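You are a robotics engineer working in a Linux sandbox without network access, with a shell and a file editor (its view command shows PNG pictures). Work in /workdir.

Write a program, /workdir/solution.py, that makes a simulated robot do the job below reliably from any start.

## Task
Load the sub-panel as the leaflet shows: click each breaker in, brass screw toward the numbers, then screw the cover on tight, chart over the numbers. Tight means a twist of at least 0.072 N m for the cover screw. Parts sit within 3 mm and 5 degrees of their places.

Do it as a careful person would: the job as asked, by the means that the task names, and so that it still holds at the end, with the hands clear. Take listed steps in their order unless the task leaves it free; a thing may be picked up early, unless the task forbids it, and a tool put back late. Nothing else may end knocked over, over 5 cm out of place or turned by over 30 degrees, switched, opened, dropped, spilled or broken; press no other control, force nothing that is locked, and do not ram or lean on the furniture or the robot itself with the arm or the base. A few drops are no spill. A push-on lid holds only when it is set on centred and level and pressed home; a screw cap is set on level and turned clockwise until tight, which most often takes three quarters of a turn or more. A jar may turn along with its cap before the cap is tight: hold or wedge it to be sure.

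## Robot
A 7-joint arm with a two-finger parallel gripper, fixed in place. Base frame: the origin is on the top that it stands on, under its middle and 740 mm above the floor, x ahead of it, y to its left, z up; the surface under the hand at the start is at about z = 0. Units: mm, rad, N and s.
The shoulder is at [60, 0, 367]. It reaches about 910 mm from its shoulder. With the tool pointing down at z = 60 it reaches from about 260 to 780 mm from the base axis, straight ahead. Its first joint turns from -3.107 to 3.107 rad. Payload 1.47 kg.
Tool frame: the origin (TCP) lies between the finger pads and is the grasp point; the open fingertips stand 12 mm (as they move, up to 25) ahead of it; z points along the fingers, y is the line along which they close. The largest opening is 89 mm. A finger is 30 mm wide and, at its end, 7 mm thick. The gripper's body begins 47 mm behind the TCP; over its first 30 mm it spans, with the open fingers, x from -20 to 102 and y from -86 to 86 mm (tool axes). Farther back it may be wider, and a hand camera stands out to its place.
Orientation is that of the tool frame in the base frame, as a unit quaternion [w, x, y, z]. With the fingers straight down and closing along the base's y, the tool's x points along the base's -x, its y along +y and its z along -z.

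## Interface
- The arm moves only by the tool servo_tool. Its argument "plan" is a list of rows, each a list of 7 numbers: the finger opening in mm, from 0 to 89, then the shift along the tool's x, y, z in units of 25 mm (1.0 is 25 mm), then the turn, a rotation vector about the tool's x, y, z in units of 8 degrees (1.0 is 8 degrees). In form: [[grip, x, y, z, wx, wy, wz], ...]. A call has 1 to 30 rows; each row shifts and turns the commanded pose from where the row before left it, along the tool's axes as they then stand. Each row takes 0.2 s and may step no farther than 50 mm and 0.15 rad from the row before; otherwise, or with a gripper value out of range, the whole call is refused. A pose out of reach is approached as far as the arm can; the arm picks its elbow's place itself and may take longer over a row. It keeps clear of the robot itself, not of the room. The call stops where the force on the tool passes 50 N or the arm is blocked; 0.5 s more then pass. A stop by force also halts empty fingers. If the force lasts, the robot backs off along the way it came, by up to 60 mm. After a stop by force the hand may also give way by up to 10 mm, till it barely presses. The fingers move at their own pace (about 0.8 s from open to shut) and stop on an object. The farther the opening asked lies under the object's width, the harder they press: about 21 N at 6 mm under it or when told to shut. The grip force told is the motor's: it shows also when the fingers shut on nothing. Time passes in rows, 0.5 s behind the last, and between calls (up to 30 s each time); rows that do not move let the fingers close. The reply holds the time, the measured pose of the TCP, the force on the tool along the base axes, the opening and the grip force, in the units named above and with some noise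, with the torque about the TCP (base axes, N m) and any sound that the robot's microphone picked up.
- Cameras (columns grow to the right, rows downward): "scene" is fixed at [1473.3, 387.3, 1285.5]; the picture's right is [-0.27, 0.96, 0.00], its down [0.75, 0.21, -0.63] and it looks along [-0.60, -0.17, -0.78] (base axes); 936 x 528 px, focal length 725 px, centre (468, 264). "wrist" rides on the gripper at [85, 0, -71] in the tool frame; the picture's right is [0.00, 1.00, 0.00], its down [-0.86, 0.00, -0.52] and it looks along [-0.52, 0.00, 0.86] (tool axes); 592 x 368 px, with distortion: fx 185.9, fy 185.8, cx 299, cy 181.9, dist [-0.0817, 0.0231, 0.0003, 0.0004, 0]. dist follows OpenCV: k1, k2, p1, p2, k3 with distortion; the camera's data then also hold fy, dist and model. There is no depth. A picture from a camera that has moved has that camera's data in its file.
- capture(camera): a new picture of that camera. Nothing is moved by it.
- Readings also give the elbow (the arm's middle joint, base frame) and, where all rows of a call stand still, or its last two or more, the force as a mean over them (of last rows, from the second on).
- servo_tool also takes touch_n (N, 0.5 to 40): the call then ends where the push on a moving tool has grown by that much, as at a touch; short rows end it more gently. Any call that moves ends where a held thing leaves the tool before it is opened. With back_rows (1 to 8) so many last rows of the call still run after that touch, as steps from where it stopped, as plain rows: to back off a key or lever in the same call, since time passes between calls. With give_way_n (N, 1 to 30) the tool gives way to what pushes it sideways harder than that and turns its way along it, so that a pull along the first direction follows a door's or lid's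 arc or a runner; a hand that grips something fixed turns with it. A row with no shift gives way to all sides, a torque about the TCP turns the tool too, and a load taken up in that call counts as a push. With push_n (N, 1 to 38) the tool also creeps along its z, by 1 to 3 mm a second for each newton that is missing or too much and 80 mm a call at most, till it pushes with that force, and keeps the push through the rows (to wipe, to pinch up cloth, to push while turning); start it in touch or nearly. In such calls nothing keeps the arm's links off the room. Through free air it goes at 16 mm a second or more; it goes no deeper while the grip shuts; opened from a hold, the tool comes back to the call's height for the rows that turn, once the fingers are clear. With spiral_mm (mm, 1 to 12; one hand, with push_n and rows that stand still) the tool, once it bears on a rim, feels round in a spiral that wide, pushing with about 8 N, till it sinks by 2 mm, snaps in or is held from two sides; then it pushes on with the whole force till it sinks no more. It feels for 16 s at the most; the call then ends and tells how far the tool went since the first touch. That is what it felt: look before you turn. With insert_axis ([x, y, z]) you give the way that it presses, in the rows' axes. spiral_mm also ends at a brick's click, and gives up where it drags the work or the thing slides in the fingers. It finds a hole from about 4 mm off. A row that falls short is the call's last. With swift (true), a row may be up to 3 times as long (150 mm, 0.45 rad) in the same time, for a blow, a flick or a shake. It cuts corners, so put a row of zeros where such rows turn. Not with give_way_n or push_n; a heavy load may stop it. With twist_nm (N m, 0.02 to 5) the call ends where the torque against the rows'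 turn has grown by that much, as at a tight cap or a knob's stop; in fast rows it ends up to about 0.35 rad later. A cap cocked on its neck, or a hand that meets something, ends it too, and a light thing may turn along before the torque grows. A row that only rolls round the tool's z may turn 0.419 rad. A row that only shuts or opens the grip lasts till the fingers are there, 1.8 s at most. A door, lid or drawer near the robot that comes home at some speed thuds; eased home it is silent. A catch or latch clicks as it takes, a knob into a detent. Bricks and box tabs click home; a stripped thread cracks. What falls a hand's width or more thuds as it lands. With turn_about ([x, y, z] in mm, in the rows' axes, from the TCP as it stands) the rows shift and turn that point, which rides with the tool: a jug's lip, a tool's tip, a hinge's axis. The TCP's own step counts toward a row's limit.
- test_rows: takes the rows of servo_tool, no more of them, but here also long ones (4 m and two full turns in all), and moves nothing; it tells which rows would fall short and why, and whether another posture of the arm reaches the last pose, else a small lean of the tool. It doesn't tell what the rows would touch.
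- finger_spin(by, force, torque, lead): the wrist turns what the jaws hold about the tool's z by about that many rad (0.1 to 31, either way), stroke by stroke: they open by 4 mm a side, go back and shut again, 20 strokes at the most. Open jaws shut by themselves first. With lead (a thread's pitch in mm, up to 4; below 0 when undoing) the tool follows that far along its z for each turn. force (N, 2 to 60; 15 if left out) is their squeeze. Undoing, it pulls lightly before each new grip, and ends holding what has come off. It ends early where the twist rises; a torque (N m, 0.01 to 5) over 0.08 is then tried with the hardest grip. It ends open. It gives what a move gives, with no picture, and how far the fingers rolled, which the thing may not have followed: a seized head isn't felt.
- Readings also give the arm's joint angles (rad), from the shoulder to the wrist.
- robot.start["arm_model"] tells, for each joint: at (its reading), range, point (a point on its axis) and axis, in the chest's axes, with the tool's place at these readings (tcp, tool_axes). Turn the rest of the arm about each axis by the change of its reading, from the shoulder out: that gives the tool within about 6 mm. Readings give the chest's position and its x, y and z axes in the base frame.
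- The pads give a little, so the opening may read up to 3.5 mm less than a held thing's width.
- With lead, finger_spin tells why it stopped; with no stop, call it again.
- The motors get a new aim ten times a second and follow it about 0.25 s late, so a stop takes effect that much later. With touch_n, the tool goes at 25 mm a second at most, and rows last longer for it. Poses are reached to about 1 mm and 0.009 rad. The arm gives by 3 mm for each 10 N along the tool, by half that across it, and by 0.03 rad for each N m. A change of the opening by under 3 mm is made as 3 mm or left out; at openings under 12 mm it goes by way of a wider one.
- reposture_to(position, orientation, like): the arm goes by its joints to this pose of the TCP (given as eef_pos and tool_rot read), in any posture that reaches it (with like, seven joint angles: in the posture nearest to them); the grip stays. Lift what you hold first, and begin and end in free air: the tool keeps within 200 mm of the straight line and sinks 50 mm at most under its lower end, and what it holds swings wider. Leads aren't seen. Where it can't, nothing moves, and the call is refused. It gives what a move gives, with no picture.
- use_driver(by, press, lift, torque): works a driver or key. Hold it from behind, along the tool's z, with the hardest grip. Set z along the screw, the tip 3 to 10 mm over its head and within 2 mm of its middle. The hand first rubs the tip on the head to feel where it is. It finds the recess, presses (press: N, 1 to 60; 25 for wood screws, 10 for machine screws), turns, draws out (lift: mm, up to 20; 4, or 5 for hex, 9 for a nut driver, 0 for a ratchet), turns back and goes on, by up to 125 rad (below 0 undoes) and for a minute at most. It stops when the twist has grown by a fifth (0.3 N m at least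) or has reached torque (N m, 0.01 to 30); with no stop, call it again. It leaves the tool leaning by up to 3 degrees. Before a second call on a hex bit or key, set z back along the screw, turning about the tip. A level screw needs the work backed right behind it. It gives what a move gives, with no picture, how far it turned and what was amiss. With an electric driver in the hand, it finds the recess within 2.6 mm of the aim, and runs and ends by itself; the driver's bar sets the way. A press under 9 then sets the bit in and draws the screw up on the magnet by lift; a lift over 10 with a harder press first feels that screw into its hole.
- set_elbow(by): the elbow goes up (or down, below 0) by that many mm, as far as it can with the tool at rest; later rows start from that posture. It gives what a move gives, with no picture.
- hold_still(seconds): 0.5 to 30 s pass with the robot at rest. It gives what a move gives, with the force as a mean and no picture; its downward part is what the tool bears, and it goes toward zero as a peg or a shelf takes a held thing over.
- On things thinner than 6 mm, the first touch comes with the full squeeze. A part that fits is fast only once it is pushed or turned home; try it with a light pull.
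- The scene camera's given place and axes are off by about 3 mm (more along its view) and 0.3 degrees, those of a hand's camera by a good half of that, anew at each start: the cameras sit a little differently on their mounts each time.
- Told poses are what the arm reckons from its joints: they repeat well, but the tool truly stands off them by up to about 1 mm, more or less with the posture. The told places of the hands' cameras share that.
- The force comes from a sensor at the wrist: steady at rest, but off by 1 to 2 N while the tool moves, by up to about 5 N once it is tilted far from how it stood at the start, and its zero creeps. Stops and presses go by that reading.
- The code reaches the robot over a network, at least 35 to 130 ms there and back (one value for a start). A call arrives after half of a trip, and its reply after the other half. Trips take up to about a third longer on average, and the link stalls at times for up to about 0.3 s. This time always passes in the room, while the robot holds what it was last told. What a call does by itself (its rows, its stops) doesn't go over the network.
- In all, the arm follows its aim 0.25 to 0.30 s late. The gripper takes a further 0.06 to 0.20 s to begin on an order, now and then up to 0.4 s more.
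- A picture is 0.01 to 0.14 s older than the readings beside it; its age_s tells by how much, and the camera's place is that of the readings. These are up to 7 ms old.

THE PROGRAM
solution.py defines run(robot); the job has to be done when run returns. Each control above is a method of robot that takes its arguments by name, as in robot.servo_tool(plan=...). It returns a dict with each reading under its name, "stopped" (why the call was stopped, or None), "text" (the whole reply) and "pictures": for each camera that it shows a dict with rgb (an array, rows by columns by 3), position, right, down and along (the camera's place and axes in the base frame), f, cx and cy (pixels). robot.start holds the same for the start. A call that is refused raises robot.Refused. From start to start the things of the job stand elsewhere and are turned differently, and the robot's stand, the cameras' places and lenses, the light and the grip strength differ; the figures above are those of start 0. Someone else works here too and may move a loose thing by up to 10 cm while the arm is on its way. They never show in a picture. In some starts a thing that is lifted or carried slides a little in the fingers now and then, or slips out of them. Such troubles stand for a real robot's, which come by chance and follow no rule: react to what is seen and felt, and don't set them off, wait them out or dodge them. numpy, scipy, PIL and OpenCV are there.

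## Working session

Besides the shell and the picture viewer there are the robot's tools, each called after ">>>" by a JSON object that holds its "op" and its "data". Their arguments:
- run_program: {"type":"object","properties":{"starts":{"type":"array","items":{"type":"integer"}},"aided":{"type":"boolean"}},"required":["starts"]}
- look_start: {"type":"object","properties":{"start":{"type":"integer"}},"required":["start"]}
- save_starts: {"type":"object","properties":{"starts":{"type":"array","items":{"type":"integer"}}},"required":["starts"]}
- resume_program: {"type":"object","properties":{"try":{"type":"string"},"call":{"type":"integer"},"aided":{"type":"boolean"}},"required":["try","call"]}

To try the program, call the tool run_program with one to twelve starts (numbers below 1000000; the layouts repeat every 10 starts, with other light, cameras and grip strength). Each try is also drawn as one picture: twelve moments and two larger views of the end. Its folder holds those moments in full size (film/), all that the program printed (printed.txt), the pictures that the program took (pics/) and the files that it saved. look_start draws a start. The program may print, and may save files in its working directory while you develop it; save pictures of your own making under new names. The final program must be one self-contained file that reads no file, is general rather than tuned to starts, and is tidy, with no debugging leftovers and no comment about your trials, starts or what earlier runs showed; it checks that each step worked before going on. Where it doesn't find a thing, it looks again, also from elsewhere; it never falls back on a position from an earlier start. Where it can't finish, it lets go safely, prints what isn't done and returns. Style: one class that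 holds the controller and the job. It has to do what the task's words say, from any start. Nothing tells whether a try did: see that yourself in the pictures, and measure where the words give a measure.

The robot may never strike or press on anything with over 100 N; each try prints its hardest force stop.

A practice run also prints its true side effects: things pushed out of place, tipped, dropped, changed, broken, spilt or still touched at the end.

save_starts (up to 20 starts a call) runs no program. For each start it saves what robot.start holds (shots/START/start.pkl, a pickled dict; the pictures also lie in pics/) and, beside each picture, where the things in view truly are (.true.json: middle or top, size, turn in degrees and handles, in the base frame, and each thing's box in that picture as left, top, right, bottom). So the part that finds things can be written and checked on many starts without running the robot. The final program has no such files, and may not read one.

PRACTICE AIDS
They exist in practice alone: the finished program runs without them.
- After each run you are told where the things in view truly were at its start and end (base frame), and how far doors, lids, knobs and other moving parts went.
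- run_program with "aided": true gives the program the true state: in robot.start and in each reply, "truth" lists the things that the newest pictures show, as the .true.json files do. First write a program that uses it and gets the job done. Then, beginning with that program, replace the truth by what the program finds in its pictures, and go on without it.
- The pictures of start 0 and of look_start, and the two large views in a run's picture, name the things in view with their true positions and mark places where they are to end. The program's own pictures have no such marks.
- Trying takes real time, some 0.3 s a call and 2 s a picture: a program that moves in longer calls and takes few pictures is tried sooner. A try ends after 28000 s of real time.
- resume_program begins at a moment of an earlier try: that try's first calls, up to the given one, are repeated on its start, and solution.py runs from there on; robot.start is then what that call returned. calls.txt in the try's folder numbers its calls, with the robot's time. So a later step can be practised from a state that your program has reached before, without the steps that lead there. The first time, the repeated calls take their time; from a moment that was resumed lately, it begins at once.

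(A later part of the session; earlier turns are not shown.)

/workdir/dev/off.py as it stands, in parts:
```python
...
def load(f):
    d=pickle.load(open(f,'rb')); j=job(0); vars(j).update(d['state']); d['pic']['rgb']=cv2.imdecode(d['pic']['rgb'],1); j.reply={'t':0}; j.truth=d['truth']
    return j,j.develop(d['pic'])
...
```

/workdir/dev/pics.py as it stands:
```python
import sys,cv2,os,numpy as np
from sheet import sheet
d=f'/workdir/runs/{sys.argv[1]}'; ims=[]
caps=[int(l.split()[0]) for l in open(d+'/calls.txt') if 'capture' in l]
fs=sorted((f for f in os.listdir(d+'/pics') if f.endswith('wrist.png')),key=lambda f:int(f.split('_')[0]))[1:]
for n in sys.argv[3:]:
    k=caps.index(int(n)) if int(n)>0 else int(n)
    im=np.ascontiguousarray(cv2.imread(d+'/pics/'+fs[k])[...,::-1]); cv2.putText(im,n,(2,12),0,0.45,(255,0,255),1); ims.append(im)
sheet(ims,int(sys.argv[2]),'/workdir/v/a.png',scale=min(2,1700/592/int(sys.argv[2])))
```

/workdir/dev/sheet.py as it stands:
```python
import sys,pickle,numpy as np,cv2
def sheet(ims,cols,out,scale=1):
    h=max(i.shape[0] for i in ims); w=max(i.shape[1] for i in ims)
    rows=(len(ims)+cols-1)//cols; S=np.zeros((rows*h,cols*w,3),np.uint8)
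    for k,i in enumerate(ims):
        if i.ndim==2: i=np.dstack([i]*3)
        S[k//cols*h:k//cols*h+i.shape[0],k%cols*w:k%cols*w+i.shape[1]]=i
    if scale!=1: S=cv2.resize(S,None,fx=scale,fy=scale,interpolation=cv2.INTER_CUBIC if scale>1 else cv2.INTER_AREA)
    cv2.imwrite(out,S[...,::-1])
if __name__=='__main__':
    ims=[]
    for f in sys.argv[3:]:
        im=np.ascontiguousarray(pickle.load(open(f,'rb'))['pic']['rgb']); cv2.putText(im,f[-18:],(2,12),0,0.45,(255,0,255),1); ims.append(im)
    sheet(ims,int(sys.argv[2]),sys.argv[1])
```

```bash
cd /workdir && cat src/g_cover*; cat src/b_motion*
```

```text
    # ------------------------------------------------------------------------------------- cover

    def cover_errors(self, reach=KNOB * X):
        """How far two opposite points of the cover, its knobs unless told, are from their places on the panel."""
        points = np.array([reach, -reach])
        return carry(inverse(self.panel.pose) @ self.cover.pose, points) - points - (RIM + 2) * Z

    def see_cover(self, search=True):
        """Looks closely at the cover, and at the panel where the cover lies on it."""
        middle = self.cover.pose[:3, 3]
        near = middle - unit((middle - BASE) * [1, 1, 0]) * max(np.linalg.norm(middle - BASE) - 700, 0) / 2
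        views = [self.look(near, distance, bearing(middle - BASE) + side * DEG, [self.cover])
                 for distance, side in ((280, 50), (200, -50))]
        before = self.cover.pose
        agreement = max(self.fit_cover(views, reach=reach) for reach in (14, 5))
        self.log("cover", agreement, (inverse(before) @ self.cover.pose)[:3, 3], self.cover.pose[:3, 3], self.cover.pose[2, :2] / DEG)
        if agreement < 0.5:
            self.cover.pose = before
            if not (search and self.find_cover(views)):
                raise Setback("the cover is not where it was")
            self.see_cover(search=False)
        elif np.abs(self.cover_errors()).max() < 40:
            self.fit_panel(views, (3, 3, 0, 0, 0, 0.02), reach=3)
            self.log("errors", self.cover_errors().ravel())

    def laid_pose(self, grip):
        """Where the cover is let go: on the rim and the breakers, with room for the inner finger."""
        side = np.sign(grip.pose[1, 3])
        rise = FLOOR - RIM + BREAKER[1 if side > 0 else 2][5]
        return (self.panel.pose @ shift(0, 105 * side, RIM) @ turn(-X * side * np.arctan(rise / 113))
                @ shift(0, -91 * side, 2))

    def lift_costs(self, pose, grips, least=3.0):
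        """Postures and costs for lifting the cover from a pose and laying it on, grip by grip."""
        tools = np.array([pose @ grip.pose for grip in grips])
        joints, costs = self.grip_costs(tools, 89, [self.cover], least=least)
        for k in np.flatnonzero(np.isfinite(costs)):
            costs[k] += grips[k].cost + self.postures(self.laid_pose(grips[k]) @ grips[k].pose, joints[k])[1][0]
        return joints, costs + self.jitter(len(grips))

    def slide_costs(self, goal, joints, costs):
        """The costs of the knob grips, with that of sliding the cover to a pose added."""
        some = np.flatnonzero(np.isfinite(costs))
        extra = np.zeros(len(costs))
        if len(some):
            ends = np.array([goal @ KNOB_GRIPS[k].pose for k in some])
            after, reached = self.solve(ends, joints[some])
            reached &= self.hand_room(ends, 42, [self.cover]) > 4
            extra[some] = np.where(reached, self.strain(after), np.inf)
        return costs + extra

    def nearer_pose(self):
        """The nearest level pose that the cover can be slid to and then lifted from."""
        start = flat(self.cover.pose[:3, 3], bearing(self.cover.pose[:3, 0]))
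        moves = np.array(list(product(range(-210, 211, 15), range(-210, 211, 15), np.arange(-6, 7) * 8 * DEG)))
        poses = np.array([shift(x, y, 0) @ start @ turn(Z * angle) for x, y, angle in moves])
        holds = np.array([grip.pose for grip in STRIP_GRIPS])
        far = np.linalg.norm(carry(poses, carry(holds, WRIST)) - SHOULDER, axis=2) > REACH - 14
        efforts = (np.hypot(moves[:, 0], moves[:, 1]) / 40 + 3 * np.abs(moves[:, 2]) + self.jitter(len(moves)))
        far |= (np.hypot(moves[:, 0], moves[:, 1]) < 25)[:, None]
        costs = np.where(far, np.inf, efforts[:, None] + [2 * grip.cost for grip in STRIP_GRIPS])
        rim = box_balls(COVER, 10)[:, :3]
        rim = rim[(np.abs(rim[:, :2]) > [160, 100]).any(axis=1)]
        picks = self.pick_costs(self.cover, KNOB_GRIPS)
        if not np.isfinite(picks[1].min()):
            raise Setback("no knob of the cover is within reach")
        least = min(self.distance(carry(start, rim), [self.cover]).min() - 1, 16)
        for k in np.argsort(costs.min(axis=1))[:np.isfinite(costs.min(axis=1)).sum()]:
            way = np.array([shift(x, y, 0) @ start @ turn(Z * angle)
                            for x, y, angle in np.linspace(0, moves[k], 7)])
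            if self.distance(carry(way, rim), [self.cover]).min() > least:
                grips = [STRIP_GRIPS[i] for i in np.flatnonzero(costs[k] < costs[k].min() + 1.1)]
                if (np.isfinite(self.lift_costs(poses[k], grips, 14)[1]).any()
                        and np.isfinite(self.slide_costs(poses[k], *picks)).any()):
                    self.log("nearer", moves[k])
                    return poses[k]
        raise Setback("the cover cannot be brought within reach")

    def slide_cover(self, goal, end=0, force=20):
        """Slides the cover by a knob, by that at one end if so told, to a pose in its plane."""
        joints, costs = self.pick_costs(self.cover, KNOB_GRIPS)
        costs = self.slide_costs(goal, joints, costs)
        costs += [20 * (grip.pose[0, 3] * end < 0) + abs(end * grip.pose[1, 1]) for grip in KNOB_GRIPS]
        if not np.isfinite(costs.min()):
            raise Setback("no knob of the cover is within reach")
        grip = KNOB_GRIPS[costs.argmin()]
        knob = np.sign(grip.pose[0, 3]) * KNOB * X
        start, finish = carry(self.cover.pose, knob), carry(goal, knob)
        motion = (flat([*finish[:2], start[2] + 2 * (not end)], bearing(goal[:3, 0]))
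                  @ inverse(flat(start, bearing(self.cover.pose[:3, 0]))))
        self.take(self.cover, grip, joints[costs.argmin()])
        try:
            self.log("slide", knob, grip.pose[:3, 2], finish - start, self.opening)
            if not self.move(motion @ self.pose, step=1.5 if end else 8, swing=0.04, touch=force):
                self.settle(self.aim)
            self.log("slid", self.reply["stopped"], self.reply["ft_force"], self.reply["torque"])
        finally:
            self.release()

    def lay_cover(self, grip, joints):
        """Lifts the cover and lays it on the panel, nearly in place; tells whether the grip was free."""
        self.log("lift", grip.pose[:3, 3], grip.pose[:3, 2])
        try:
            self.take(self.cover, grip, joints, slack=7)
        except Setback:
            self.recover()
            return False
        # The plate sways, and droops if it slides in the fingers: the farther from them, the more.
        droop = 4 + 0.085 * np.linalg.norm(self.load[:, :3], axis=1)
        self.load += np.outer(droop, [*-self.cover.in_hand[:3, 2], 1])
        self.log("gripped", (inverse(grip.pose) @ inverse(self.cover.in_hand))[:3, 3], self.opening)
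        self.move(shift(25 * Z) @ self.aim, step=8)
        tool = self.laid_pose(grip) @ inverse(self.cover.in_hand)
        self.travel(shift(50 * Z) @ tool)
        self.settle(shift(50 * Z) @ tool)
        self.move(shift(-4 * Z) @ tool, step=2, touch=6)
        self.log("laid", (self.pose - tool)[:3, 3], self.reply["stopped"])
        self.release()
        return True

    def cover_panel(self):
        """Brings the cover within reach, lays it on and slides it till it lies flat and true."""
        spots, blocked = np.array([grip.pose[:2, 3] for grip in STRIP_GRIPS]), np.zeros(len(STRIP_GRIPS))
        for count in range(20):
            self.see_cover()
            knobs, holes = self.cover_errors(), self.cover_errors(LUG * Y)
            level = np.abs([knobs[:, 2], holes[:, 2]]).max() < 3.5
            if level and np.linalg.norm(holes[:, :2], axis=1).max() < 1.1 + count / 20:
                return
            if np.abs(knobs).max() < 40:
                hanging = not level and np.abs(knobs[:, :2]).max() < 1.5
                aside = self.random.uniform(-1, 1, 2) * hanging
                end = (1, -1)[np.argmax(np.abs(knobs[:, 1]) + knobs[:, 2] / 10)]
                self.slide_cover(self.panel.pose @ shift(*aside, RIM + 2), end, 4 if level or hanging else 9)
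                continue
            joints, costs = self.lift_costs(self.cover.pose, STRIP_GRIPS)
            best = np.argmin(costs + blocked)
            if not np.isfinite(costs[best] + blocked[best]):
                self.slide_cover(self.nearer_pose())
                blocked[:] = 0
            elif not self.lay_cover(STRIP_GRIPS[best], joints[best]):
                blocked[np.abs(spots - spots[best]).max(axis=1) < 12.5] = np.inf
        raise Setback("the cover does not lie true")
    # ------------------------------------------------------------------ kinematics and clearance

    def forward(self, joints):
        """Tool poses, joint points and joint axes for many postures."""
        count = len(joints)
        rotation, offset = np.tile(np.eye(3), (count, 1, 1)), np.zeros((count, 3))
        points, axes = np.zeros((count, 7, 3)), np.zeros((count, 7, 3))
        change = (joints - self.home.joints)[:, :, None, None]
        for i, (point, axis) in enumerate(zip(self.home.points, self.home.axes)):
            points[:, i], axes[:, i] = rotation @ point + offset, rotation @ axis
            cross = np.cross(np.eye(3), axis)
            rotation = rotation @ (np.eye(3) + np.sin(change[:, i]) * cross
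                                   + (1 - np.cos(change[:, i])) * (cross @ cross))
            offset = points[:, i] - rotation @ point
        moved = np.tile(np.eye(4), (count, 1, 1))
        moved[:, :3, :3], moved[:, :3, 3] = rotation, offset
        return moved @ self.home.tool, points, axes

    def solve(self, poses, seeds, wrap=False, loose=False):
        """Postures near the seeds that reach the poses with the elbow high, and which ones do.

        With loose, the tool may lean a little where the wrist would else have to whirl.
        """
        weights = np.repeat([1 / 300, 0.15 if loose else 1], 3)
        joints = np.array(seeds, float)
        miss = np.ones(len(joints))
        todo = np.arange(len(joints))
        for _ in range(45):
            tool, points, axes = self.forward(joints[todo])
            slant = poses[todo, :3, :3] @ np.swapaxes(tool[:, :3, :3], 1, 2)
            error = weights * np.hstack([poses[todo, :3, 3] - tool[:, :3, 3],
                                         Rotation.from_matrix(slant).as_rotvec()])
            miss[todo] = np.linalg.norm(error, axis=1)
            effect = weights * np.concatenate([np.cross(axes, tool[:, None, :3, 3] - points), axes], 2)
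            pull = (effect @ error[..., None])[..., 0] - 1e-3 * loose * (joints - seeds)[todo]
            pull[:, 2] -= 2e-4 * joints[todo, 2]
            pinned = ((joints[todo] <= self.limits[:, 0]) & (pull < 0)
                      | (joints[todo] >= self.limits[:, 1]) & (pull > 0))
            damping = (2e-4 + 1e-3 * loose + 0.02 * miss[todo, None] ** 2 + 1e3 * pinned) + 2e-4 * np.eye(7)[2]
            normal = effect @ np.swapaxes(effect, 1, 2) + damping[..., None] * np.eye(7)
            step = np.linalg.solve(normal, pull[..., None])[..., 0]
            size = np.abs(step).max(axis=1)
            moved = joints[todo] + step * np.minimum(1, 0.5 / (size + 1e-9))[:, None]
            if wrap:
                moved[:, 6] = (moved[:, 6] + np.pi) % (2 * np.pi) - np.pi
            joints[todo] = np.clip(moved, *self.limits.T)
            todo = todo[size > 2e-3]
            if not len(todo):
                break
        return joints, miss < (0.03 if loose else 3e-3)

    def strain(self, joints):
        """How awkward postures are: elbow aside, wrist flipped or straight, a joint near its stop."""
        room = np.minimum(joints - self.limits[:, 0], self.limits[:, 1] - joints)
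        straight = np.exp(-(joints[:, 5] / 0.3) ** 2) * (0.4 + np.abs(joints[:, 4]))
        return (1.5 * np.abs(joints[:, 2]) + 0.5 * np.clip(np.abs(joints[:, 4]) - 1.6, 0, None)
                + straight + 3 * np.clip(0.25 - room, 0, None).sum(axis=1))

    def postures(self, poses, near=None):
        """The best posture for each pose and its cost, which is infinite where there is none."""
        poses = np.reshape(poses, (-1, 4, 4))
        weight = 0.15 if near is None and not self.held else 0.4
        near = self.joints if near is None else near
        wrists = [(0, 1.0), (1.5, 1.1), (-1.5, 1.1), (0, -0.6), (2.8, 0.6), (-2.8, 0.6)]
        goals = np.repeat(poses, len(wrists), axis=0)
        seeds = np.tile([(0, 0.5, 0, 1.9, roll, bend, 0) for roll, bend in wrists], (len(poses), 1))
        seeds[:, 0] = bearing(carry(goals, -247 * Z) - BASE)
        left = np.swapaxes(self.forward(seeds)[0], 1, 2)[:, :3, :3] @ goals[:, :3, :3]
        seeds[:, 6] = np.arctan2(left[:, 1, 0] - left[:, 0, 1], left[:, 0, 0] + left[:, 1, 1])
        joints, reached = self.solve(goals, seeds, wrap=True)
        cost = self.strain(joints) + weight * np.abs(joints - near).sum(axis=1)
        cost[~reached | (self.arm_room(joints) < 5)] = np.inf
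        best = np.arange(len(poses)) * len(wrists) + cost.reshape(len(poses), -1).argmin(axis=1)
        return joints[best], cost[best]

    def obstacles(self, without=()):
        """Everything known to stand in the room, as (pose, boxes)."""
        things = [self.panel, self.leaflet, self.cover, self.driver, *self.breakers]
        return [(np.eye(4), [box]) for box in STAND] + [
            (thing.pose, thing.boxes) for thing in things
            if thing and not any(thing is other for other in (self.held, *without))]

    def distance(self, points, without=()):
        """How far the points are from the nearest obstacle, the table aside."""
        least = np.full(points.shape[:-1], np.inf)
        for pose, boxes in self.obstacles(without) + self.walls:
            local = (points - pose[:3, 3]) @ pose[:3, :3]
            for box in np.reshape(boxes, (-1, 3, 2)):
                outside = np.maximum(np.maximum(box[:, 0] - local, local - box[:, 1]), 0)
                least = np.minimum(least, np.einsum("...i,...i", outside, outside))
        return np.sqrt(least)

    def hand_room(self, poses, opening, without=(), load=None):
        """The least gap round the hand and its load. Only blades and load may near the table."""
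        hand = hand_balls(opening)
        balls = hand if load is None else np.vstack([hand, load])
        centres = carry(np.reshape(poses, (-1, 4, 4)), balls[:, :3])
        gaps = self.distance(centres, without) - balls[:, 3]
        above = centres[:, 18:len(hand), 2] - hand[18:, 3]
        return np.minimum(gaps.min(axis=1), above.min(axis=1))

    def arm_room(self, joints):
        """The least gap round the wrist and the forearm."""
        _, points, axes = self.forward(joints)
        back, across, radii = np.transpose([(0, 0, 58), (0, -28, 54), (0, 28, 54), (70, 0, 50),
                                            (140, 0, 46), (210, 0, 46), (280, 0, 50)])
        centres = points[:, 4, None] - back[:, None] * axes[:, 4, None] + across[:, None] * axes[:, 5, None]
        gaps = np.minimum(self.distance(centres), centres[..., 2]) - radii
        return gaps.min(axis=1)

    # ------------------------------------------------------------------------------------ motion

    def note(self, reply):
        self.reply = reply
        self.pose = shift(reply["eef_pos"])
        self.pose[:3, :3] = Rotation.from_quat(np.roll(reply["tool_rot"], -1)).as_matrix()
        self.joints = np.array(reply["joint angles"], float)
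        self.opening = float(reply["opening"])
        return self.listen(reply)

    def listen(self, reply):
        """A breaker pops as it comes loose; which one it was cannot be heard."""
        if "pop" in str(reply.get("heard")):
            self.unsure = list(SLOTS)
        return reply

    def rows(self, start, goal, step, swing):
        """Even rows along the straight way from one pose to another."""
        way = goal[:3, 3] - start[:3, 3]
        spin = Rotation.from_matrix(start[:3, :3].T @ goal[:3, :3]).as_rotvec()
        count = int(np.ceil(max(np.linalg.norm(way) / step, np.linalg.norm(spin) / swing, 1)))
        return [[self.grip, *(way @ (start @ turn(spin * i / count))[:3, :3] / count / 25).tolist(),
                 *(spin / count / (8 * DEG)).tolist()] for i in range(count)]

    def move(self, *goals, step=40.0, swing=0.13, touch=None):
        """Goes straight through the goals. With touch, tells whether a touch ended the move."""
        start, plan = self.aim, []
        for before, goal in zip((start, *goals), goals):
            plan += self.rows(before, goal, step, swing)
        options = {"touch_n": touch} if touch else {}
        for first in range(0, len(plan), 30):
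            reply = self.note(self.robot.servo_tool(plan=plan[first:first + 30], **options))
            if reply["stopped"]:
                self.aim = self.pose.copy()
                if touch and "as much as was asked" in reply["stopped"]:
                    return True
                raise Setback(f"the arm was stopped: {reply['stopped']}")
        self.aim = goals[-1].copy()
        if np.linalg.norm(self.pose[:3, 3] - self.aim[:3, 3]) > 3:
            self.rest()
            if np.linalg.norm(self.pose[:3, 3] - self.aim[:3, 3]) > 8:
                self.aim = self.pose.copy()
                raise Unreachable("the arm fell short")
        return False

    def settle(self, goal, within=0.45, step=40.0):
        """Moves to the goal and takes out what the readings show to be left, short of pushing aside."""
        free = np.array(self.reply["ft_force"][:2])
        self.move(goal, step=step)
        for _ in range(4):
            there = np.linalg.norm(self.pose[:3, 3] - goal[:3, 3]) < within and angle_between(self.pose, goal) < 0.007
            if there or np.linalg.norm(self.reply["ft_force"][:2] - free) > 1.2:
                break
            self.aim = self.pose.copy()
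            self.move(goal)

    def draw_back(self, far=RUN_UP, touch=None):
        """Draws the hand back along the fingers, or straight up where the arm cannot do that."""
        with suppress(Unreachable):
            if not self.move(self.aim @ shift(-far * Z), step=15, touch=touch):
                return
        self.move(shift(far * Z) @ self.aim, step=15, touch=touch)

    def rest(self, seconds=0.5):
        """Stands still; gives the mean force on the tool."""
        return np.array(self.note(self.robot.hold_still(seconds=seconds))["mean force"])

        self.grip = float(opening)
        self.note(self.robot.servo_tool(plan=[[self.grip, 0, 0, 0, 0, 0, 0]]))

    def press(self, force, axis=Z, rows=4, **options):
        """Pushes along an axis of the tool with that force."""
        reply = self.note(self.robot.servo_tool(
            plan=[[self.grip, 0, 0, 0, 0, 0, 0]] * rows, push_n=float(force),
            insert_axis=unit(axis).tolist(), **options))
        self.aim = self.pose.copy()
        if not reply["stopped"]:
            self.aim = self.pose @ shift(unit(axis) * 0.3 * force)
        return reply

    def plumb(self):
        """The way, in the tool's axes, to push straight down: the arm gives outward under load."""
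        return unit(-Z - 0.5 * unit((self.pose[:3, 3] - BASE) * [1, 1, 0])) @ self.pose[:3, :3]

    @staticmethod
    def sweep(start, goal, count=2):
        """Postures along the straight way in joint space."""
        return np.linspace(start, goal, max(int(np.abs(goal - start).max() / 0.05) + 2, count))

    def low_route(self, goal, joints, without):
        """Postures along a way that keeps the load low and over the table; None if there is none."""
        middle = self.load[:, :3].mean(axis=0)
        start, end = carry(self.pose, middle), carry(goal, middle)
        seeds = self.sweep(self.joints, joints, int(np.linalg.norm(end - start) / 12) + 2)
        shares, rises, ways = np.linspace(0, 1, len(seeds)), np.arange(0, 300, 10.0), []
        for bulge in (0, -50, 50, -110, 110):
            line = start + np.outer(shares, end - start) + np.outer(
                np.sin(np.pi * shares) * bulge, unit(np.cross(Z, end - start + 1e-6 * X)))
            tools = self.forward(seeds)[0]
            tools[:, :3, 3] += line - carry(tools, middle)
            raised = np.array([shift(Z * rise) @ tools for rise in rises])
            balls = np.vstack([hand_balls(self.opening), self.load])
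            room = np.minimum(self.hand_room(raised, self.opening, without, self.load).reshape(len(rises), -1),
                              (carry(raised, balls[:, :3])[..., 2] - balls[:, 3]).min(axis=2))
            need = rises[np.logical_and.accumulate(room[::-1] > 13)[::-1].argmax(axis=0)]
            need[room[-1] <= 13] = rises[-1]
            steps = np.abs(np.arange(len(need)) - np.arange(len(need))[:, None])
            rise = (need - 9 * np.maximum(steps - 1, 0)).max(axis=1)
            tools[:, 2, 3] += rise
            way, reached = self.solve(tools, seeds, loose=True)
            shafts = all(room[rises <= rise[end], end].min() >= min(room[0, end] - 1.5, 2.5) for end in (0, -1))
            if (reached.all() and shafts and np.abs(np.diff(way, axis=0)).max() < 0.3
                    and self.arm_room(way).min() > 5
                    and self.hand_room(self.forward(way)[0], self.opening, without, self.load).min() > 6):
                edge = np.maximum(190 - self.inland(line), 30)
                ways.append((np.mean((line[:, 2] + rise) * edge) * (1 + abs(bulge) / 400), rise[0], way, rise[-1]))
        return min(ways, key=lambda row: row[0])[1:] if ways else None

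    def route(self, goal, joints, without):
        """Heights to rise by before and to sink by after a free swing to the goal, and its ends."""
        rises = np.array([0.0, 40, 80, 130, 190, 260, 340])
        ends = []
        for pose, seed in ((self.pose, self.joints), (goal, joints)):
            raised = np.array([shift(Z * rise) @ pose for rise in rises])
            found, reached = self.solve(raised, np.tile(seed, (len(rises), 1)))
            found[0], reached[0] = seed, True
            for room in (self.hand_room(raised, self.grip, without, self.load), self.arm_room(found)):
                reached &= np.logical_and.accumulate(room >= min(room[0] - 1, 2.5))
            ends.append(list(zip(rises[reached], found[reached])))
        pairs = sorted(product(*ends), key=lambda pair: pair[0][0] + pair[1][0])
        for gap, ((rise, first), (sink, last)) in product((18, 9), pairs):
            way = self.sweep(first, last)
            tools = self.forward(way)[0]
            lowest = carry(tools, np.vstack([hand_balls(self.grip), self.load])[:, :3])[..., 2].min()
            if (lowest > 20 and self.hand_room(tools, self.grip, without, self.load).min() > gap
                    and self.arm_room(way).min() > 5):
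                return rise, way, sink
        raise Unreachable("no free way there")

    def travel(self, goal, joints=None, without=()):
        """Takes the hand to a pose in free air, over whatever stands in between."""
        if joints is None:
            (joints,), (cost,) = self.postures(goal)
            if not np.isfinite(cost):
                raise Unreachable("a pose is out of reach")
        for _ in range(3):
            low = self.held and self.low_route(goal, joints, without)
            rise, way, sink = low or self.route(goal, joints, without)
            if rise:
                self.move(shift(Z * rise) @ self.aim, step=15 if self.held else 40)
            if np.abs(self.joints - way[0]).max() < 0.25 or low:
                break
        if self.held: self.log("carry", bool(low), rise, len(way), sink, np.abs(way[:, 5]).min(), self.forward(way)[0][:, 2, 3].max())
        tools = self.forward(way)[0]
        tools[-1] = shift(Z * sink) @ goal
        if low and np.abs(way[:, 5]).min() > 0.3:
            self.glide(tools[(len(tools) - 1) % 2::2])
        else:
            self.hop(way, tools)
        if sink:
            self.move(goal, step=15 if self.held else 40)

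    def glide(self, tools):
        """Goes through the poses by rows, and raises the elbow where these let it wander aside."""
        for stretch in np.array_split(tools, len(tools) // 11 + 1):
            self.move(*stretch)
            if abs(self.joints[2]) > 0.5:
                with suppress(self.robot.Refused):
                    self.note(self.robot.set_elbow(by=150))

    def keeps_to(self, joints, tools):
        """Whether a swing by the joints to that posture takes the hand through these poses."""
        swung = carry(self.forward(self.sweep(self.joints, joints, len(tools)))[0], [0 * Z, EYE]).reshape(-1, 6)
        places = carry(tools, [0 * Z, EYE]).reshape(-1, 6)
        shares = np.linspace(0, len(places) - 1, len(swung))
        places = np.transpose([np.interp(shares, np.arange(len(places)), column) for column in places.T])
        return (np.abs(places - swung).max() < 8
                and np.abs(places - np.linspace(places[0], places[-1], len(places)))[:, :3].max() < 45)

    def swing_to(self, pose, joints):
        """Goes to a pose by the joints; tells whether the robot agreed to."""
        try:
            reply = self.note(self.robot.reposture_to(
                position=pose[:3, 3].tolist(), like=joints.tolist(),
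                orientation=np.roll(Rotation.from_matrix(pose[:3, :3]).as_quat(), 1).tolist()))
        except self.robot.Refused:
            return False
        self.aim = self.pose.copy() if reply["stopped"] else pose
        if reply["stopped"]:
            raise Setback(f"the arm was stopped: {reply['stopped']}")
        return True

    def hop(self, way, tools):
        """Follows the postures by the joints, in as few swings as keep to the tool's way.

        A swing may miss a posture whose wrist is bent far back, so those are reached by rows.
        """
        at, last = 0, len(way) - 1
        while at < last:
            ends = [end for end in range(last, at, -1) if way[end, 5] > -0.6]
            end = next((end for end in ends if self.keeps_to(way[end], tools[at:end + 1])), None)
            if not (end and self.swing_to(tools[end], way[end])):
                if ends: self.log("no hop", at, end, len(way), self.joints - way[at])
                end = end or (min(at + 4, last) if ends else last)
                self.glide(tools[end:at:-2][::-1])
            at = end

    def jitter(self, count):
        """Costs by chance, so that a step that failed is not tried the same way again."""
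        return self.random.random(count) * min(self.tries, 3) * 0.7

    def travel_best(self, poses, costs):
        """Travels to the one of the poses that costs least, its posture counted in."""
        order = np.argsort(costs)[:min(np.isfinite(costs).sum(), 90)]
        if len(order):
            joints, strain = self.postures(poses[order])
            for k in np.argsort(costs[order] + strain)[:min(np.isfinite(strain).sum(), 6)]:
                try:
                    self.travel(poses[order[k]], joints[k])
                    return order[k]
                except Unreachable:
                    pass
        raise Unreachable("no pose for this is within reach")
```

```bash
cd /workdir && python3 - <<'E'
import json,os,numpy as np
d='runs/063_start240'
calls=[l.split() for l in open(d+'/calls.txt')]
caps=[(int(c[0]),c[1]) for c in calls if 'capture' in c]
fs=sorted((f for f in os.listdir(d+'/pics') if f.endswith('.json')),key=lambda f:int(f.split('_')[0]))[2:]
print(len(caps),len(fs))
for (n,t),f in list(zip(caps,fs))[-42:]:
    j=json.load(open(d+'/pics/'+f))
    print(n,t,f,np.round(j.get('position')))
E
cd dev && ./py pics.py 063_start249 2 -4 -3 -2 -1; cat /workdir/dev/build.py; ls /workdir/dev
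```

```text
91 91
472 719.0 521_wrist.json [272.  64. 202.]
481 734.2 530_wrist.json [430. 252.  74.]
489 746.6 538_wrist.json [392. 184. 202.]
503 769.6 553_wrist.json [364. 108. 211.]
514 784.0 564_wrist.json [372. 125. 222.]
528 802.2 579_wrist.json [752. 234. 250.]
541 822.6 592_wrist.json [696. 408. 298.]
544 827.8 595_wrist.json [696. 408. 218.]
557 847.5 609_wrist.json [674. 392. 300.]
560 853.0 612_wrist.json [673. 392. 220.]
563 861.1 615_wrist.json [691. 406. 298.]
566 866.4 618_wrist.json [692. 407. 218.]
579 886.6 632_wrist.json [678. 388. 300.]
582 892.0 635_wrist.json [678. 389. 221.]
585 900.2 638_wrist.json [692. 400. 298.]
588 905.5 641_wrist.json [691. 400. 218.]
601 924.6 655_wrist.json [663. 409. 300.]
604 929.9 658_wrist.json [663. 410. 220.]
627 970.2 681_wrist.json [596. 100. 362.]
630 975.3 685_wrist.json [596. 100. 282.]
646 1000.1 701_wrist.json [606.  87. 361.]
649 1005.2 704_wrist.json [607.  87. 281.]
661 1022.7 716_wrist.json [606.  88. 361.]
664 1027.7 720_wrist.json [606.  89. 281.]
677 1047.2 733_wrist.json [606.  88. 357.]
680 1052.2 736_wrist.json [606.  89. 277.]
696 1075.7 752_wrist.json [607.  87. 357.]
699 1080.8 756_wrist.json [608.  89. 276.]
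705 1090.0 762_wrist.json [  24. -417.  298.]
708 1092.6 765_wrist.json [ 287. -391.  304.]
711 1096.1 768_wrist.json [ 470. -191.  304.]
714 1098.8 771_wrist.json [505.  78. 304.]
717 1102.2 774_wrist.json [396. 301. 305.]
721 1107.0 778_wrist.json [ 541. -337.  316.]
725 1110.7 782_wrist.json [627. 150. 315.]
728 1116.4 785_wrist.json [408. 143. 176.]
732 1122.5 789_wrist.json [428.  35. 141.]
777 1189.2 836_wrist.json [ 437. -344.  150.]
780 1196.2 839_wrist.json [ 434. -338.  150.]
982 1701.4 1047_wrist.json [725. -35. 222.]
1063 1824.6 1129_wrist.json [724. -37. 222.]
1067 1830.3 1133_wrist.json [ 469. -319.  427.]
import glob,sys,base64
def source():
    s=open('/workdir/src/a_head.py').read(); i=s.index('\n\ndef unit')
    s=s[:i]+open('/workdir/src/a1_looks.py').read()+s[i:]
    for f in sorted(glob.glob('/workdir/src/*.py')):
        if not f.endswith(('a_head.py','a1_looks.py')):
            t=open(f).read(); s+=('\n' if f.endswith('b_motion.py') else '')+t
    return s
if __name__=='__main__':
    ck=[a for a in sys.argv[1:] if a.endswith('.pkl')]; extra=[a for a in sys.argv[1:] if a.endswith('.py')]
    st=base64.b64encode(open(ck[0],'rb').read()).decode() if ck else ''
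    open('/workdir/solution.py','w').write(source()+open('/workdir/dev/wrap.py').read()+open('/workdir/dev/model.py').read()+f'STATE={st!r}\n'+''.join(open(f).read() for f in extra))
a_head_old.py
ba.py
ba2.py
ba3.py
base.py
build.py
cam.py
col.py
collect.py
crop.py
e1.py
e2.py
e3.py
e4.py
e5.py
e6.py
ed.py
final.py
final_v1.py
final_v2.py
final_v3.py
lg.sh
model.py
mont.py
o1.py
off.py
pics.py
plan.py
plan2.py
py
rep.sh
sh.py
sheet.py
swings.py
t1.py
t10.py
t11.py
t12.py
t13.py
t14.py
t15.py
t16.py
t17.py
t18.py
t19.py
t2.py
t20.py
t21.py
t22.py
t23.py
t24.py
t25.py
t26.py
t27.py
t3.py
t4.py
t40.py
t41.py
t42.py
t43.py
t44.py
t5.py
t6.py
t7.py
t8.py
t9.py
tipcrop.py
wrap.py
x1.py
x2.py
x3.py
x4.py
x5.py
```

View /workdir/v/a.png

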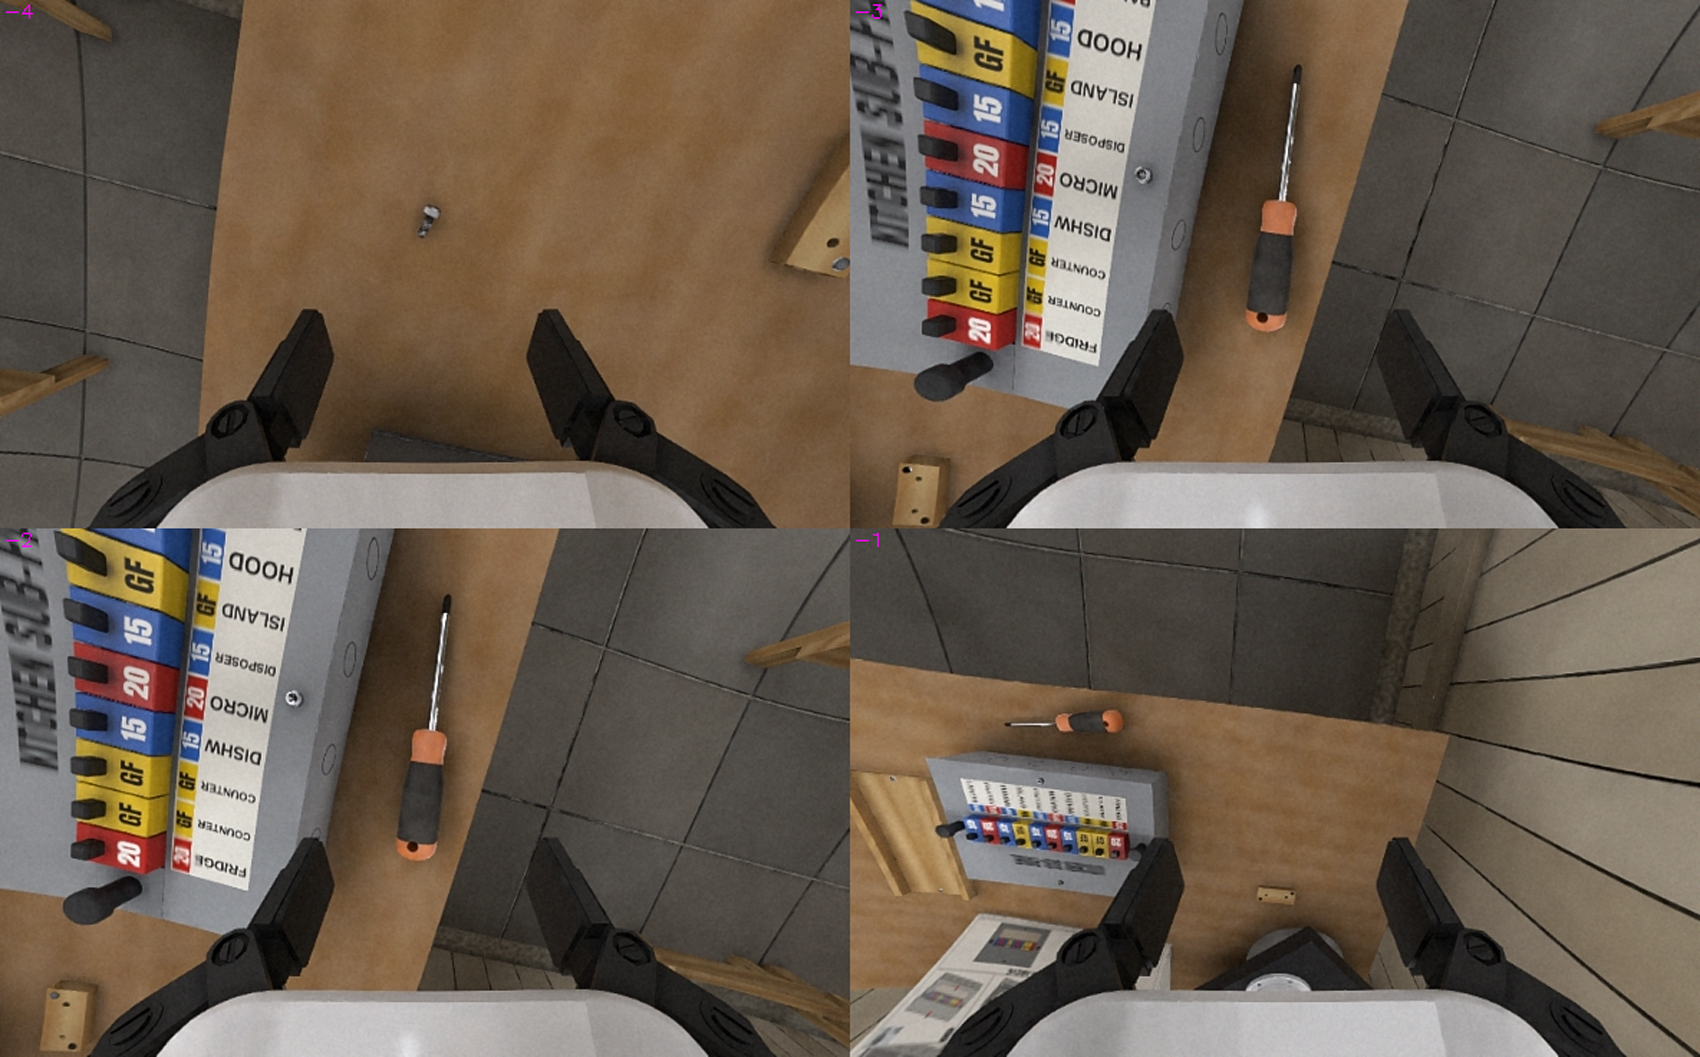

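```bash
cd /workdir && sed -n 512,545p runs/063_start240/calls.txt | tr '\n' ';'; echo; sed -n 600,705p runs/063_start240/calls.txt | sed 's/servo_tool/s/' | tr '\n' ';'; echo; cat dev/wrap.py; cat src/e_handle*; cat src/a3_class*
```

```text
512 782.9 s servo_tool;513 784.0 s hold_still;514 784.0 s capture;515 784.9 s servo_tool;516 786.5 s reposture_to;517 788.9 s servo_tool;518 789.7 s servo_tool;519 791.4 s servo_tool;520 792.9 s servo_tool;521 794.5 s reposture_to;522 796.0 s reposture_to;523 797.0 s reposture_to;524 798.7 s reposture_to;525 800.1 s reposture_to;526 801.0 s reposture_to;527 802.1 s hold_still;528 802.2 s capture;529 803.2 s servo_tool;530 805.8 s servo_tool;531 806.6 s servo_tool;532 809.5 s servo_tool;533 811.7 s servo_tool;534 813.1 s servo_tool;535 814.8 s servo_tool;536 816.2 s servo_tool;537 818.0 s servo_tool;538 819.6 s servo_tool;539 821.4 s reposture_to;540 822.5 s hold_still;541 822.6 s capture;542 826.6 s reposture_to;543 827.7 s hold_still;544 827.8 s capture;545 830.8 s servo_tool;
600 924.6 s hold_still;601 924.6 s capture;602 928.8 s reposture_to;603 929.9 s hold_still;604 929.9 s capture;605 932.3 s s;606 936.6 s reposture_to;607 938.2 s s;608 939.0 s s;609 941.4 s s;610 942.2 s s;611 943.7 s s;612 945.2 s s;613 948.5 s s;614 950.7 s s;615 952.9 s s;616 953.6 s s;617 954.5 s s;618 955.5 s s;619 957.0 s s;620 957.8 s s;621 958.6 s s;622 964.3 s s;623 965.6 s s;624 966.8 s s;625 969.1 s reposture_to;626 970.1 s hold_still;627 970.2 s capture;628 974.1 s reposture_to;629 975.2 s hold_still;630 975.3 s capture;631 977.4 s s;632 979.7 s reposture_to;633 982.1 s s;634 982.9 s s;635 984.6 s s;636 987.4 s s;637 988.2 s s;638 989.0 s s;639 989.8 s s;640 990.5 s s;641 991.3 s s;642 992.5 s s;643 993.7 s s;644 999.0 s reposture_to;645 1000.0 s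 hold_still;646 1000.1 s capture;647 1004.0 s reposture_to;648 1005.1 s hold_still;649 1005.2 s capture;650 1006.6 s s;651 1009.4 s reposture_to;652 1011.8 s s;653 1012.5 s s;654 1013.7 s s;655 1016.0 s s;656 1016.8 s s;657 1018.0 s s;658 1019.4 s s;659 1021.4 s reposture_to;660 1022.6 s hold_still;661 1022.7 s capture;662 1026.6 s reposture_to;663 1027.7 s hold_still;664 1027.7 s capture;665 1029.2 s s;666 1031.4 s reposture_to;667 1033.8 s s;668 1034.6 s s;669 1035.8 s s;670 1036.6 s s;671 1037.4 s s;672 1038.3 s s;673 1039.5 s s;674 1040.7 s s;675 1046.0 s reposture_to;676 1047.1 s hold_still;677 1047.2 s capture;678 1051.1 s reposture_to;679 1052.1 s hold_still;680 1052.2 s capture;681 1053.7 s s;682 1055.9 s reposture_to;683 1058.3 s s;684 1059.1 s s;685 1060.3 s s;686 1061.2 s s;687 1062.0 s s;688 1063.6 s s;689 1064.5 s s;690 1065.2 s s;691 1066.0 s s;692 1068.0 s s;693 1069.2 s s;694 1074.5 s reposture_to;695 1075.6 s hold_still;696 1075.7 s capture;697 1079.6 s reposture_to;698 1080.7 s hold_still;699 1080.8 s capture;700 1082.6 s s;701 1085.2 s reposture_to;702 1087.9 s reposture_to;703 1088.8 s reposture_to;704 1089.9 s hold_still;705 1090.0 s capture;


# ---- development wrapper ----
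import pickle, base64, time, traceback
class Counter:
    def __init__(s, robot, start, n):
        s._r, s.start, s.n, s.Refused, s.caps, s.truth = robot, start, n, robot.Refused, 0, None
    def __getattr__(s, name):
        f = getattr(s._r, name)
        def call(**k):
            r = f(**k)
            s.n += 1
            print(s.n, name, {a: (b if a != 'plan' else (len(b), np.round(np.sum(b, 0)[1:4] * 25, 1).tolist(), b[-1][0])) for a, b in k.items() if a not in ('like', 'orientation', 'position')},
                  *[f"{a}={r[a]}" for a in ('t', 'eef_pos', 'ft_force', 'torque', 'opening', 'heard', 'stopped') if r.get(a) is not None], 'q', np.round(r.get('joint angles', [0]), 2), *(['like', np.round(k['like'], 2), 'to', np.round(k['position'])] if 'like' in k else []), file=CALLS, flush=True)
            if name == 'capture':
                s.caps += 1; s.truth = r.get('truth'); s.pic = r['pictures']
            return r
        return call
class Dev(SubPanelJob):
    def state(s): return {k: v for k, v in vars(s).items() if k not in ('robot', 'reply')}
    def checkpoint(s, count=None):
        if count is not None:
            if count < getattr(s, 'stage', s.filled + 1 if s.panel else 0): return 99
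            s.stage = count
        pickle.dump((s.robot.n, s.state()), open(f'ck_{s.robot.n}.pkl', 'wb')); s.log('CHECKPOINT', s.robot.n, 'stage', count); return 0
    def snap(s):
        v = super().snap(); pic = dict(s.robot.pic['wrist']); pic['rgb'] = cv2.imencode('.png', np.asarray(pic['rgb']))[1]
        pickle.dump({'pic': pic, 'state': s.state(), 'truth': s.robot.truth}, open(f'v{s.robot.n:04d}.pkl', 'wb')); return v
    def log(s, *items):
        print(f"{s.robot.n} t{s.reply['t']:.0f}", *(np.round(i, 2) if isinstance(i, (float, list, np.ndarray)) else i for i in items), file=LOG, flush=True)
def run(robot):
    global LOG, CALLS
    CALLS = open('trace.txt', 'w')
    LOG = open('log.txt', 'w'); np.set_printoptions(suppress=True, linewidth=200)
    n, state = pickle.loads(base64.b64decode(STATE)) if STATE else (0, None)
    start = robot.start
    if state:
        start = {**MODEL, **start}
        if 'eef_pos' not in start: start.update(robot.hold_still(seconds=0.5)); n += 1
    j = Dev(Counter(robot, start, n))
    if state: vars(j).update(state); j.note(start)
    if j.cover: j.cover.boxes = COVER
    t0 = time.time()
    try:
        globals().get('experiment', Dev.work)(j)
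    except Exception:
        print(traceback.format_exc()[-200:]); j.log(traceback.format_exc())
    j.log('END', time.time() - t0, time.process_time())
    print('filled', j.filled, 'calls', j.robot.n)

    # ---------------------------------------------------------------------------------- handling

    def grip_costs(self, poses, opening, without, load=None, least=2.0, near=None):
        """Postures and costs for coming to the tool poses along the fingers with that opening."""
        room = np.min([self.hand_room(poses @ shift(-back * Z), opening, without, None if back else load)
                       for back in (0, 22, RUN_UP)], axis=0)
        joints, costs = np.zeros((len(poses), 7)), np.full(len(poses), np.inf)
        free = (room > least) & (carry(poses, hand_balls(opening - 13)[:18, :3])[..., 2].min(axis=1) > 2.5)
        for pose in self.shunned:
            free &= np.abs(inverse(pose) @ poses - np.eye(4))[:, :3].max(axis=1) @ [50, 50, 50, 1] > 30
        if free.any():
            joints[free], strain = self.postures(poses[free], near)
            before, reached = self.solve(poses[free] @ shift(-RUN_UP * Z), joints[free])
            reached &= (np.abs(before - joints[free]).max(axis=1) < 0.7) & (self.arm_room(before) > 12)
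            reached &= self.solve(shift(35 * Z) @ poses[free], joints[free])[1]
            strain += 2 * ~self.solve(shift(150 * Z) @ poses[free] @ shift(-RUN_UP * Z), before)[1]
            joints[free] = before
            costs[free] = np.where(reached, strain + 8 / (room[free] + 2), np.inf)
        return joints, costs

    def pick_costs(self, thing, grips, without=()):
        """Postures and costs for taking a thing with each of the grips.

        A tighter fit will do for a thing that has fallen askew, and after setbacks.
        """
        joints, costs = np.zeros((len(grips), 7)), np.zeros(len(grips))
        least = -1.0 if getattr(thing, "rest", None) == "askew" else max(2.0 - self.tries, -1.0)
        for opening in {grip.opening for grip in grips}:
            some = [k for k, grip in enumerate(grips) if grip.opening == opening]
            poses = np.array([thing.pose @ grips[k].pose for k in some])
            joints[some], costs[some] = self.grip_costs(poses, opening, [thing, *without], least=least)
        return joints, costs + [grip.cost for grip in grips] + self.jitter(len(grips))

    def take(self, thing, grip, joints, slack=0.0, feel=False):
        """Comes to a thing along the fingers and shuts them on it.

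        The fingers may touch down too early by slack; with feel, they go down till they do.
        """
        pose = thing.pose @ grip.pose
        self.set_grip(grip.opening)
        self.shunned.append(pose)
        self.travel(pose @ shift(-RUN_UP * Z), joints)
        free = np.array(self.reply["ft_force"])
        for aside in (0, 1.3, -1.3)[:3 if slack else 1]:
            goal = pose @ shift(aside * Y)
            if slack:
                self.move(goal @ shift(-18 * Z), step=12, touch=5)
                self.settle(goal @ shift(-18 * Z))
            if not self.move(goal, step=2 if slack else 12, touch=3 if slack else 5):
                self.settle(goal, within=0.8)
                break
            self.log("met", (inverse(goal) @ self.pose)[:3, 3])
            if np.linalg.norm(self.pose[:3, 3] - goal[:3, 3]) < max(slack, 3):
                break
        else:
            raise Setback("the fingers met something")
        if not slack and np.linalg.norm(self.reply["ft_force"] - free) > 5.5:
            raise Setback("the hand bears on something")
        thing.pose = goal @ inverse(grip.pose)
        if feel and self.move(shift(-6 * Z) @ self.aim, step=0.8, touch=2):
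            thing.pose = shift((self.pose[2, 3] - pose[2, 3] + 2.5) * Z) @ thing.pose
            self.log("felt", self.pose[2, 3] - pose[2, 3] + 2.5)
        self.set_grip(0)
        if abs(self.opening - grip.width + 0.3) > min(3, grip.width / 6):
            self.log("width", self.opening)
            self.set_grip(grip.opening)
            raise Setback("the fingers shut on the wrong width")
        self.shunned.pop()
        thing.grip, thing.origin, self.held = grip, thing.pose, thing
        self.keep(inverse(self.pose) @ thing.pose)

    def keep(self, pose):
        """Notes how the held thing sits in the tool frame."""
        self.held.in_hand = pose
        self.load = box_balls(self.held.boxes, 12.5, pose)

    def holding(self):
        """Whether the opening still tells of the thing that was taken."""
        width = self.held.grip.width if self.held else 0
        return abs(self.opening - width + 0.3) < min(4, width / 5)

    def release(self, back=RUN_UP):
        """Opens the fingers and draws them back."""
        thing = self.held
        thing.pose = self.pose @ thing.in_hand
        self.set_grip(thing.grip.opening)
        self.held, self.load = None, np.zeros((0, 4))
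        self.draw_back(back)

    def set_down(self, pose, above=25.0, early=10.0):
        """Lowers the held thing onto what lies under the pose, which it may meet so early, and lets go."""
        tool = pose @ inverse(self.held.in_hand)
        self.move(shift(above * Z) @ tool, step=15)
        if not self.move(shift(10 * Z) @ tool, step=10, touch=4):
            self.move(shift(-5 * Z) @ tool, step=1.5, touch=2.5)
        self.log("down", self.pose[2, 3] - tool[2, 3])
        if self.pose[2, 3] - tool[2, 3] > early:
            raise Setback("something lies in the way")
        self.release()

    def put_back(self):
        """Takes the held thing back to where it came from."""
        self.travel(shift(25 * Z) @ self.held.origin @ inverse(self.held.in_hand))
        self.set_down(self.held.origin)

    def inland(self, points):
        """How far points lie within the table's edges."""
        return (TABLE[1:4:2] - np.abs(carry(inverse(self.table.pose), points)[..., :2])).min(axis=-1)

    def bare_table(self, view, thing):
        """A test of which table points the view shows bare, or covered by that thing alone."""
        line = np.arange(-400, 401, 4.0)
        origin = carry(thing.pose, [0, 0, 0]) * [1, 1, 0]
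        ground = origin + np.dstack([*np.meshgrid(line, line), np.zeros((len(line),) * 2)])
        pixels = self.project(view, ground)
        wood = sample(view.hues["wood"] * view.free, pixels) > 0.6
        own = hidden(self.eye(view), ground.reshape(-1, 3) - Z, thing.pose,
                     np.add(thing.boxes, [-9, 9] * 3)).reshape(wood.shape)
        bare = np.uint8(wood & (sample(view.hues["speck"], pixels) < 0.25))
        near = bare * (cv2.dilate(np.uint8(own), np.ones((15, 15))) > 0)
        if near.any():
            bare |= own & (cv2.fillConvexPoly(0 * bare, cv2.convexHull(cv2.findNonZero(near)), 1) > 0)
        return lambda points: sample(np.float32(bare), (points - origin)[..., :2] / 4 + 100) > 0.99


class Setback(Exception):
    """A step did not work."""


class Unreachable(Setback):
    """The arm has no way to a pose."""


class SubPanelJob:
    """The controller and the job."""

    def __init__(self, robot):
        self.robot = robot
        start = robot.start
        model = start["arm_model"]
        chest = shift(start["chest position"])
        chest[:3, :3] = np.transpose(start["chest axes"])
        tool = shift(model["tcp"])
        tool[:3, :3] = Rotation.from_matrix(np.transpose(model["tool_axes"])).as_matrix()
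        self.home = SimpleNamespace(
            joints=np.array(model["at"]), points=carry(chest, model["point"]),
            axes=unit(np.array(model["axis"]) @ chest[:3, :3].T), tool=chest @ tool)
        self.limits = np.array(model["range"]) + [0.1, -0.1]
        self.limits[1, 0] = -0.4
        self.unsure = []
        self.note(start)
        self.aim = self.pose.copy()
        self.grip = float(start["opening"])
        self.held = None
        self.load = np.zeros((0, 4))
        self.mount = np.eye(4)
        self.whites = []
        self.panel = self.cover = self.leaflet = self.driver = self.table = None
        self.breakers = []
        self.walls = []
        self.filled = 0
        self.specks = []
        self.blanks = []
        self.driver_places = []
        self.tries = 0
        self.shunned = []
        self.doubted = []
        self.random = np.random.default_rng(0)
```

```bash
cd /workdir && cat > solution.py <<'E'
import numpy as np
def show(n, r):
    print(n, {k: r.get(k) for k in ('t','eef_pos','ft_force','torque','opening','heard','stopped')})
def run(robot):
    show('start', robot.start)
    z=[[0,0,0,0,0,0,0]]
    show('p28', robot.servo_tool(plan=z*8, push_n=28.0, insert_axis=[0,0,1]))
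    show('p2', robot.servo_tool(plan=z*4, push_n=2.0, insert_axis=[0,0,1]))
    show('pull', robot.servo_tool(plan=[[0,0,0,-1/25,0,0,0]]*5, touch_n=5))
    show('hold', robot.hold_still(seconds=0.5))
    show('p2', robot.servo_tool(plan=z*4, push_n=2.0, insert_axis=[0,0,1]))
    r=robot.capture(camera='wrist'); print([(t['name'],t.get('middle')) for t in r['truth'] if 'breaker' in t['name']][-10:])
    show('p36', robot.servo_tool(plan=z*8, push_n=36.0, insert_axis=[0,0,1]))
    show('p2', robot.servo_tool(plan=z*4, push_n=2.0, insert_axis=[0,0,1]))
    r=robot.capture(camera='wrist'); print([(t['name'],t.get('middle')) for t in r['truth'] if 'breaker' in t['name']][-10:])
E
```

```text
(no output)
```

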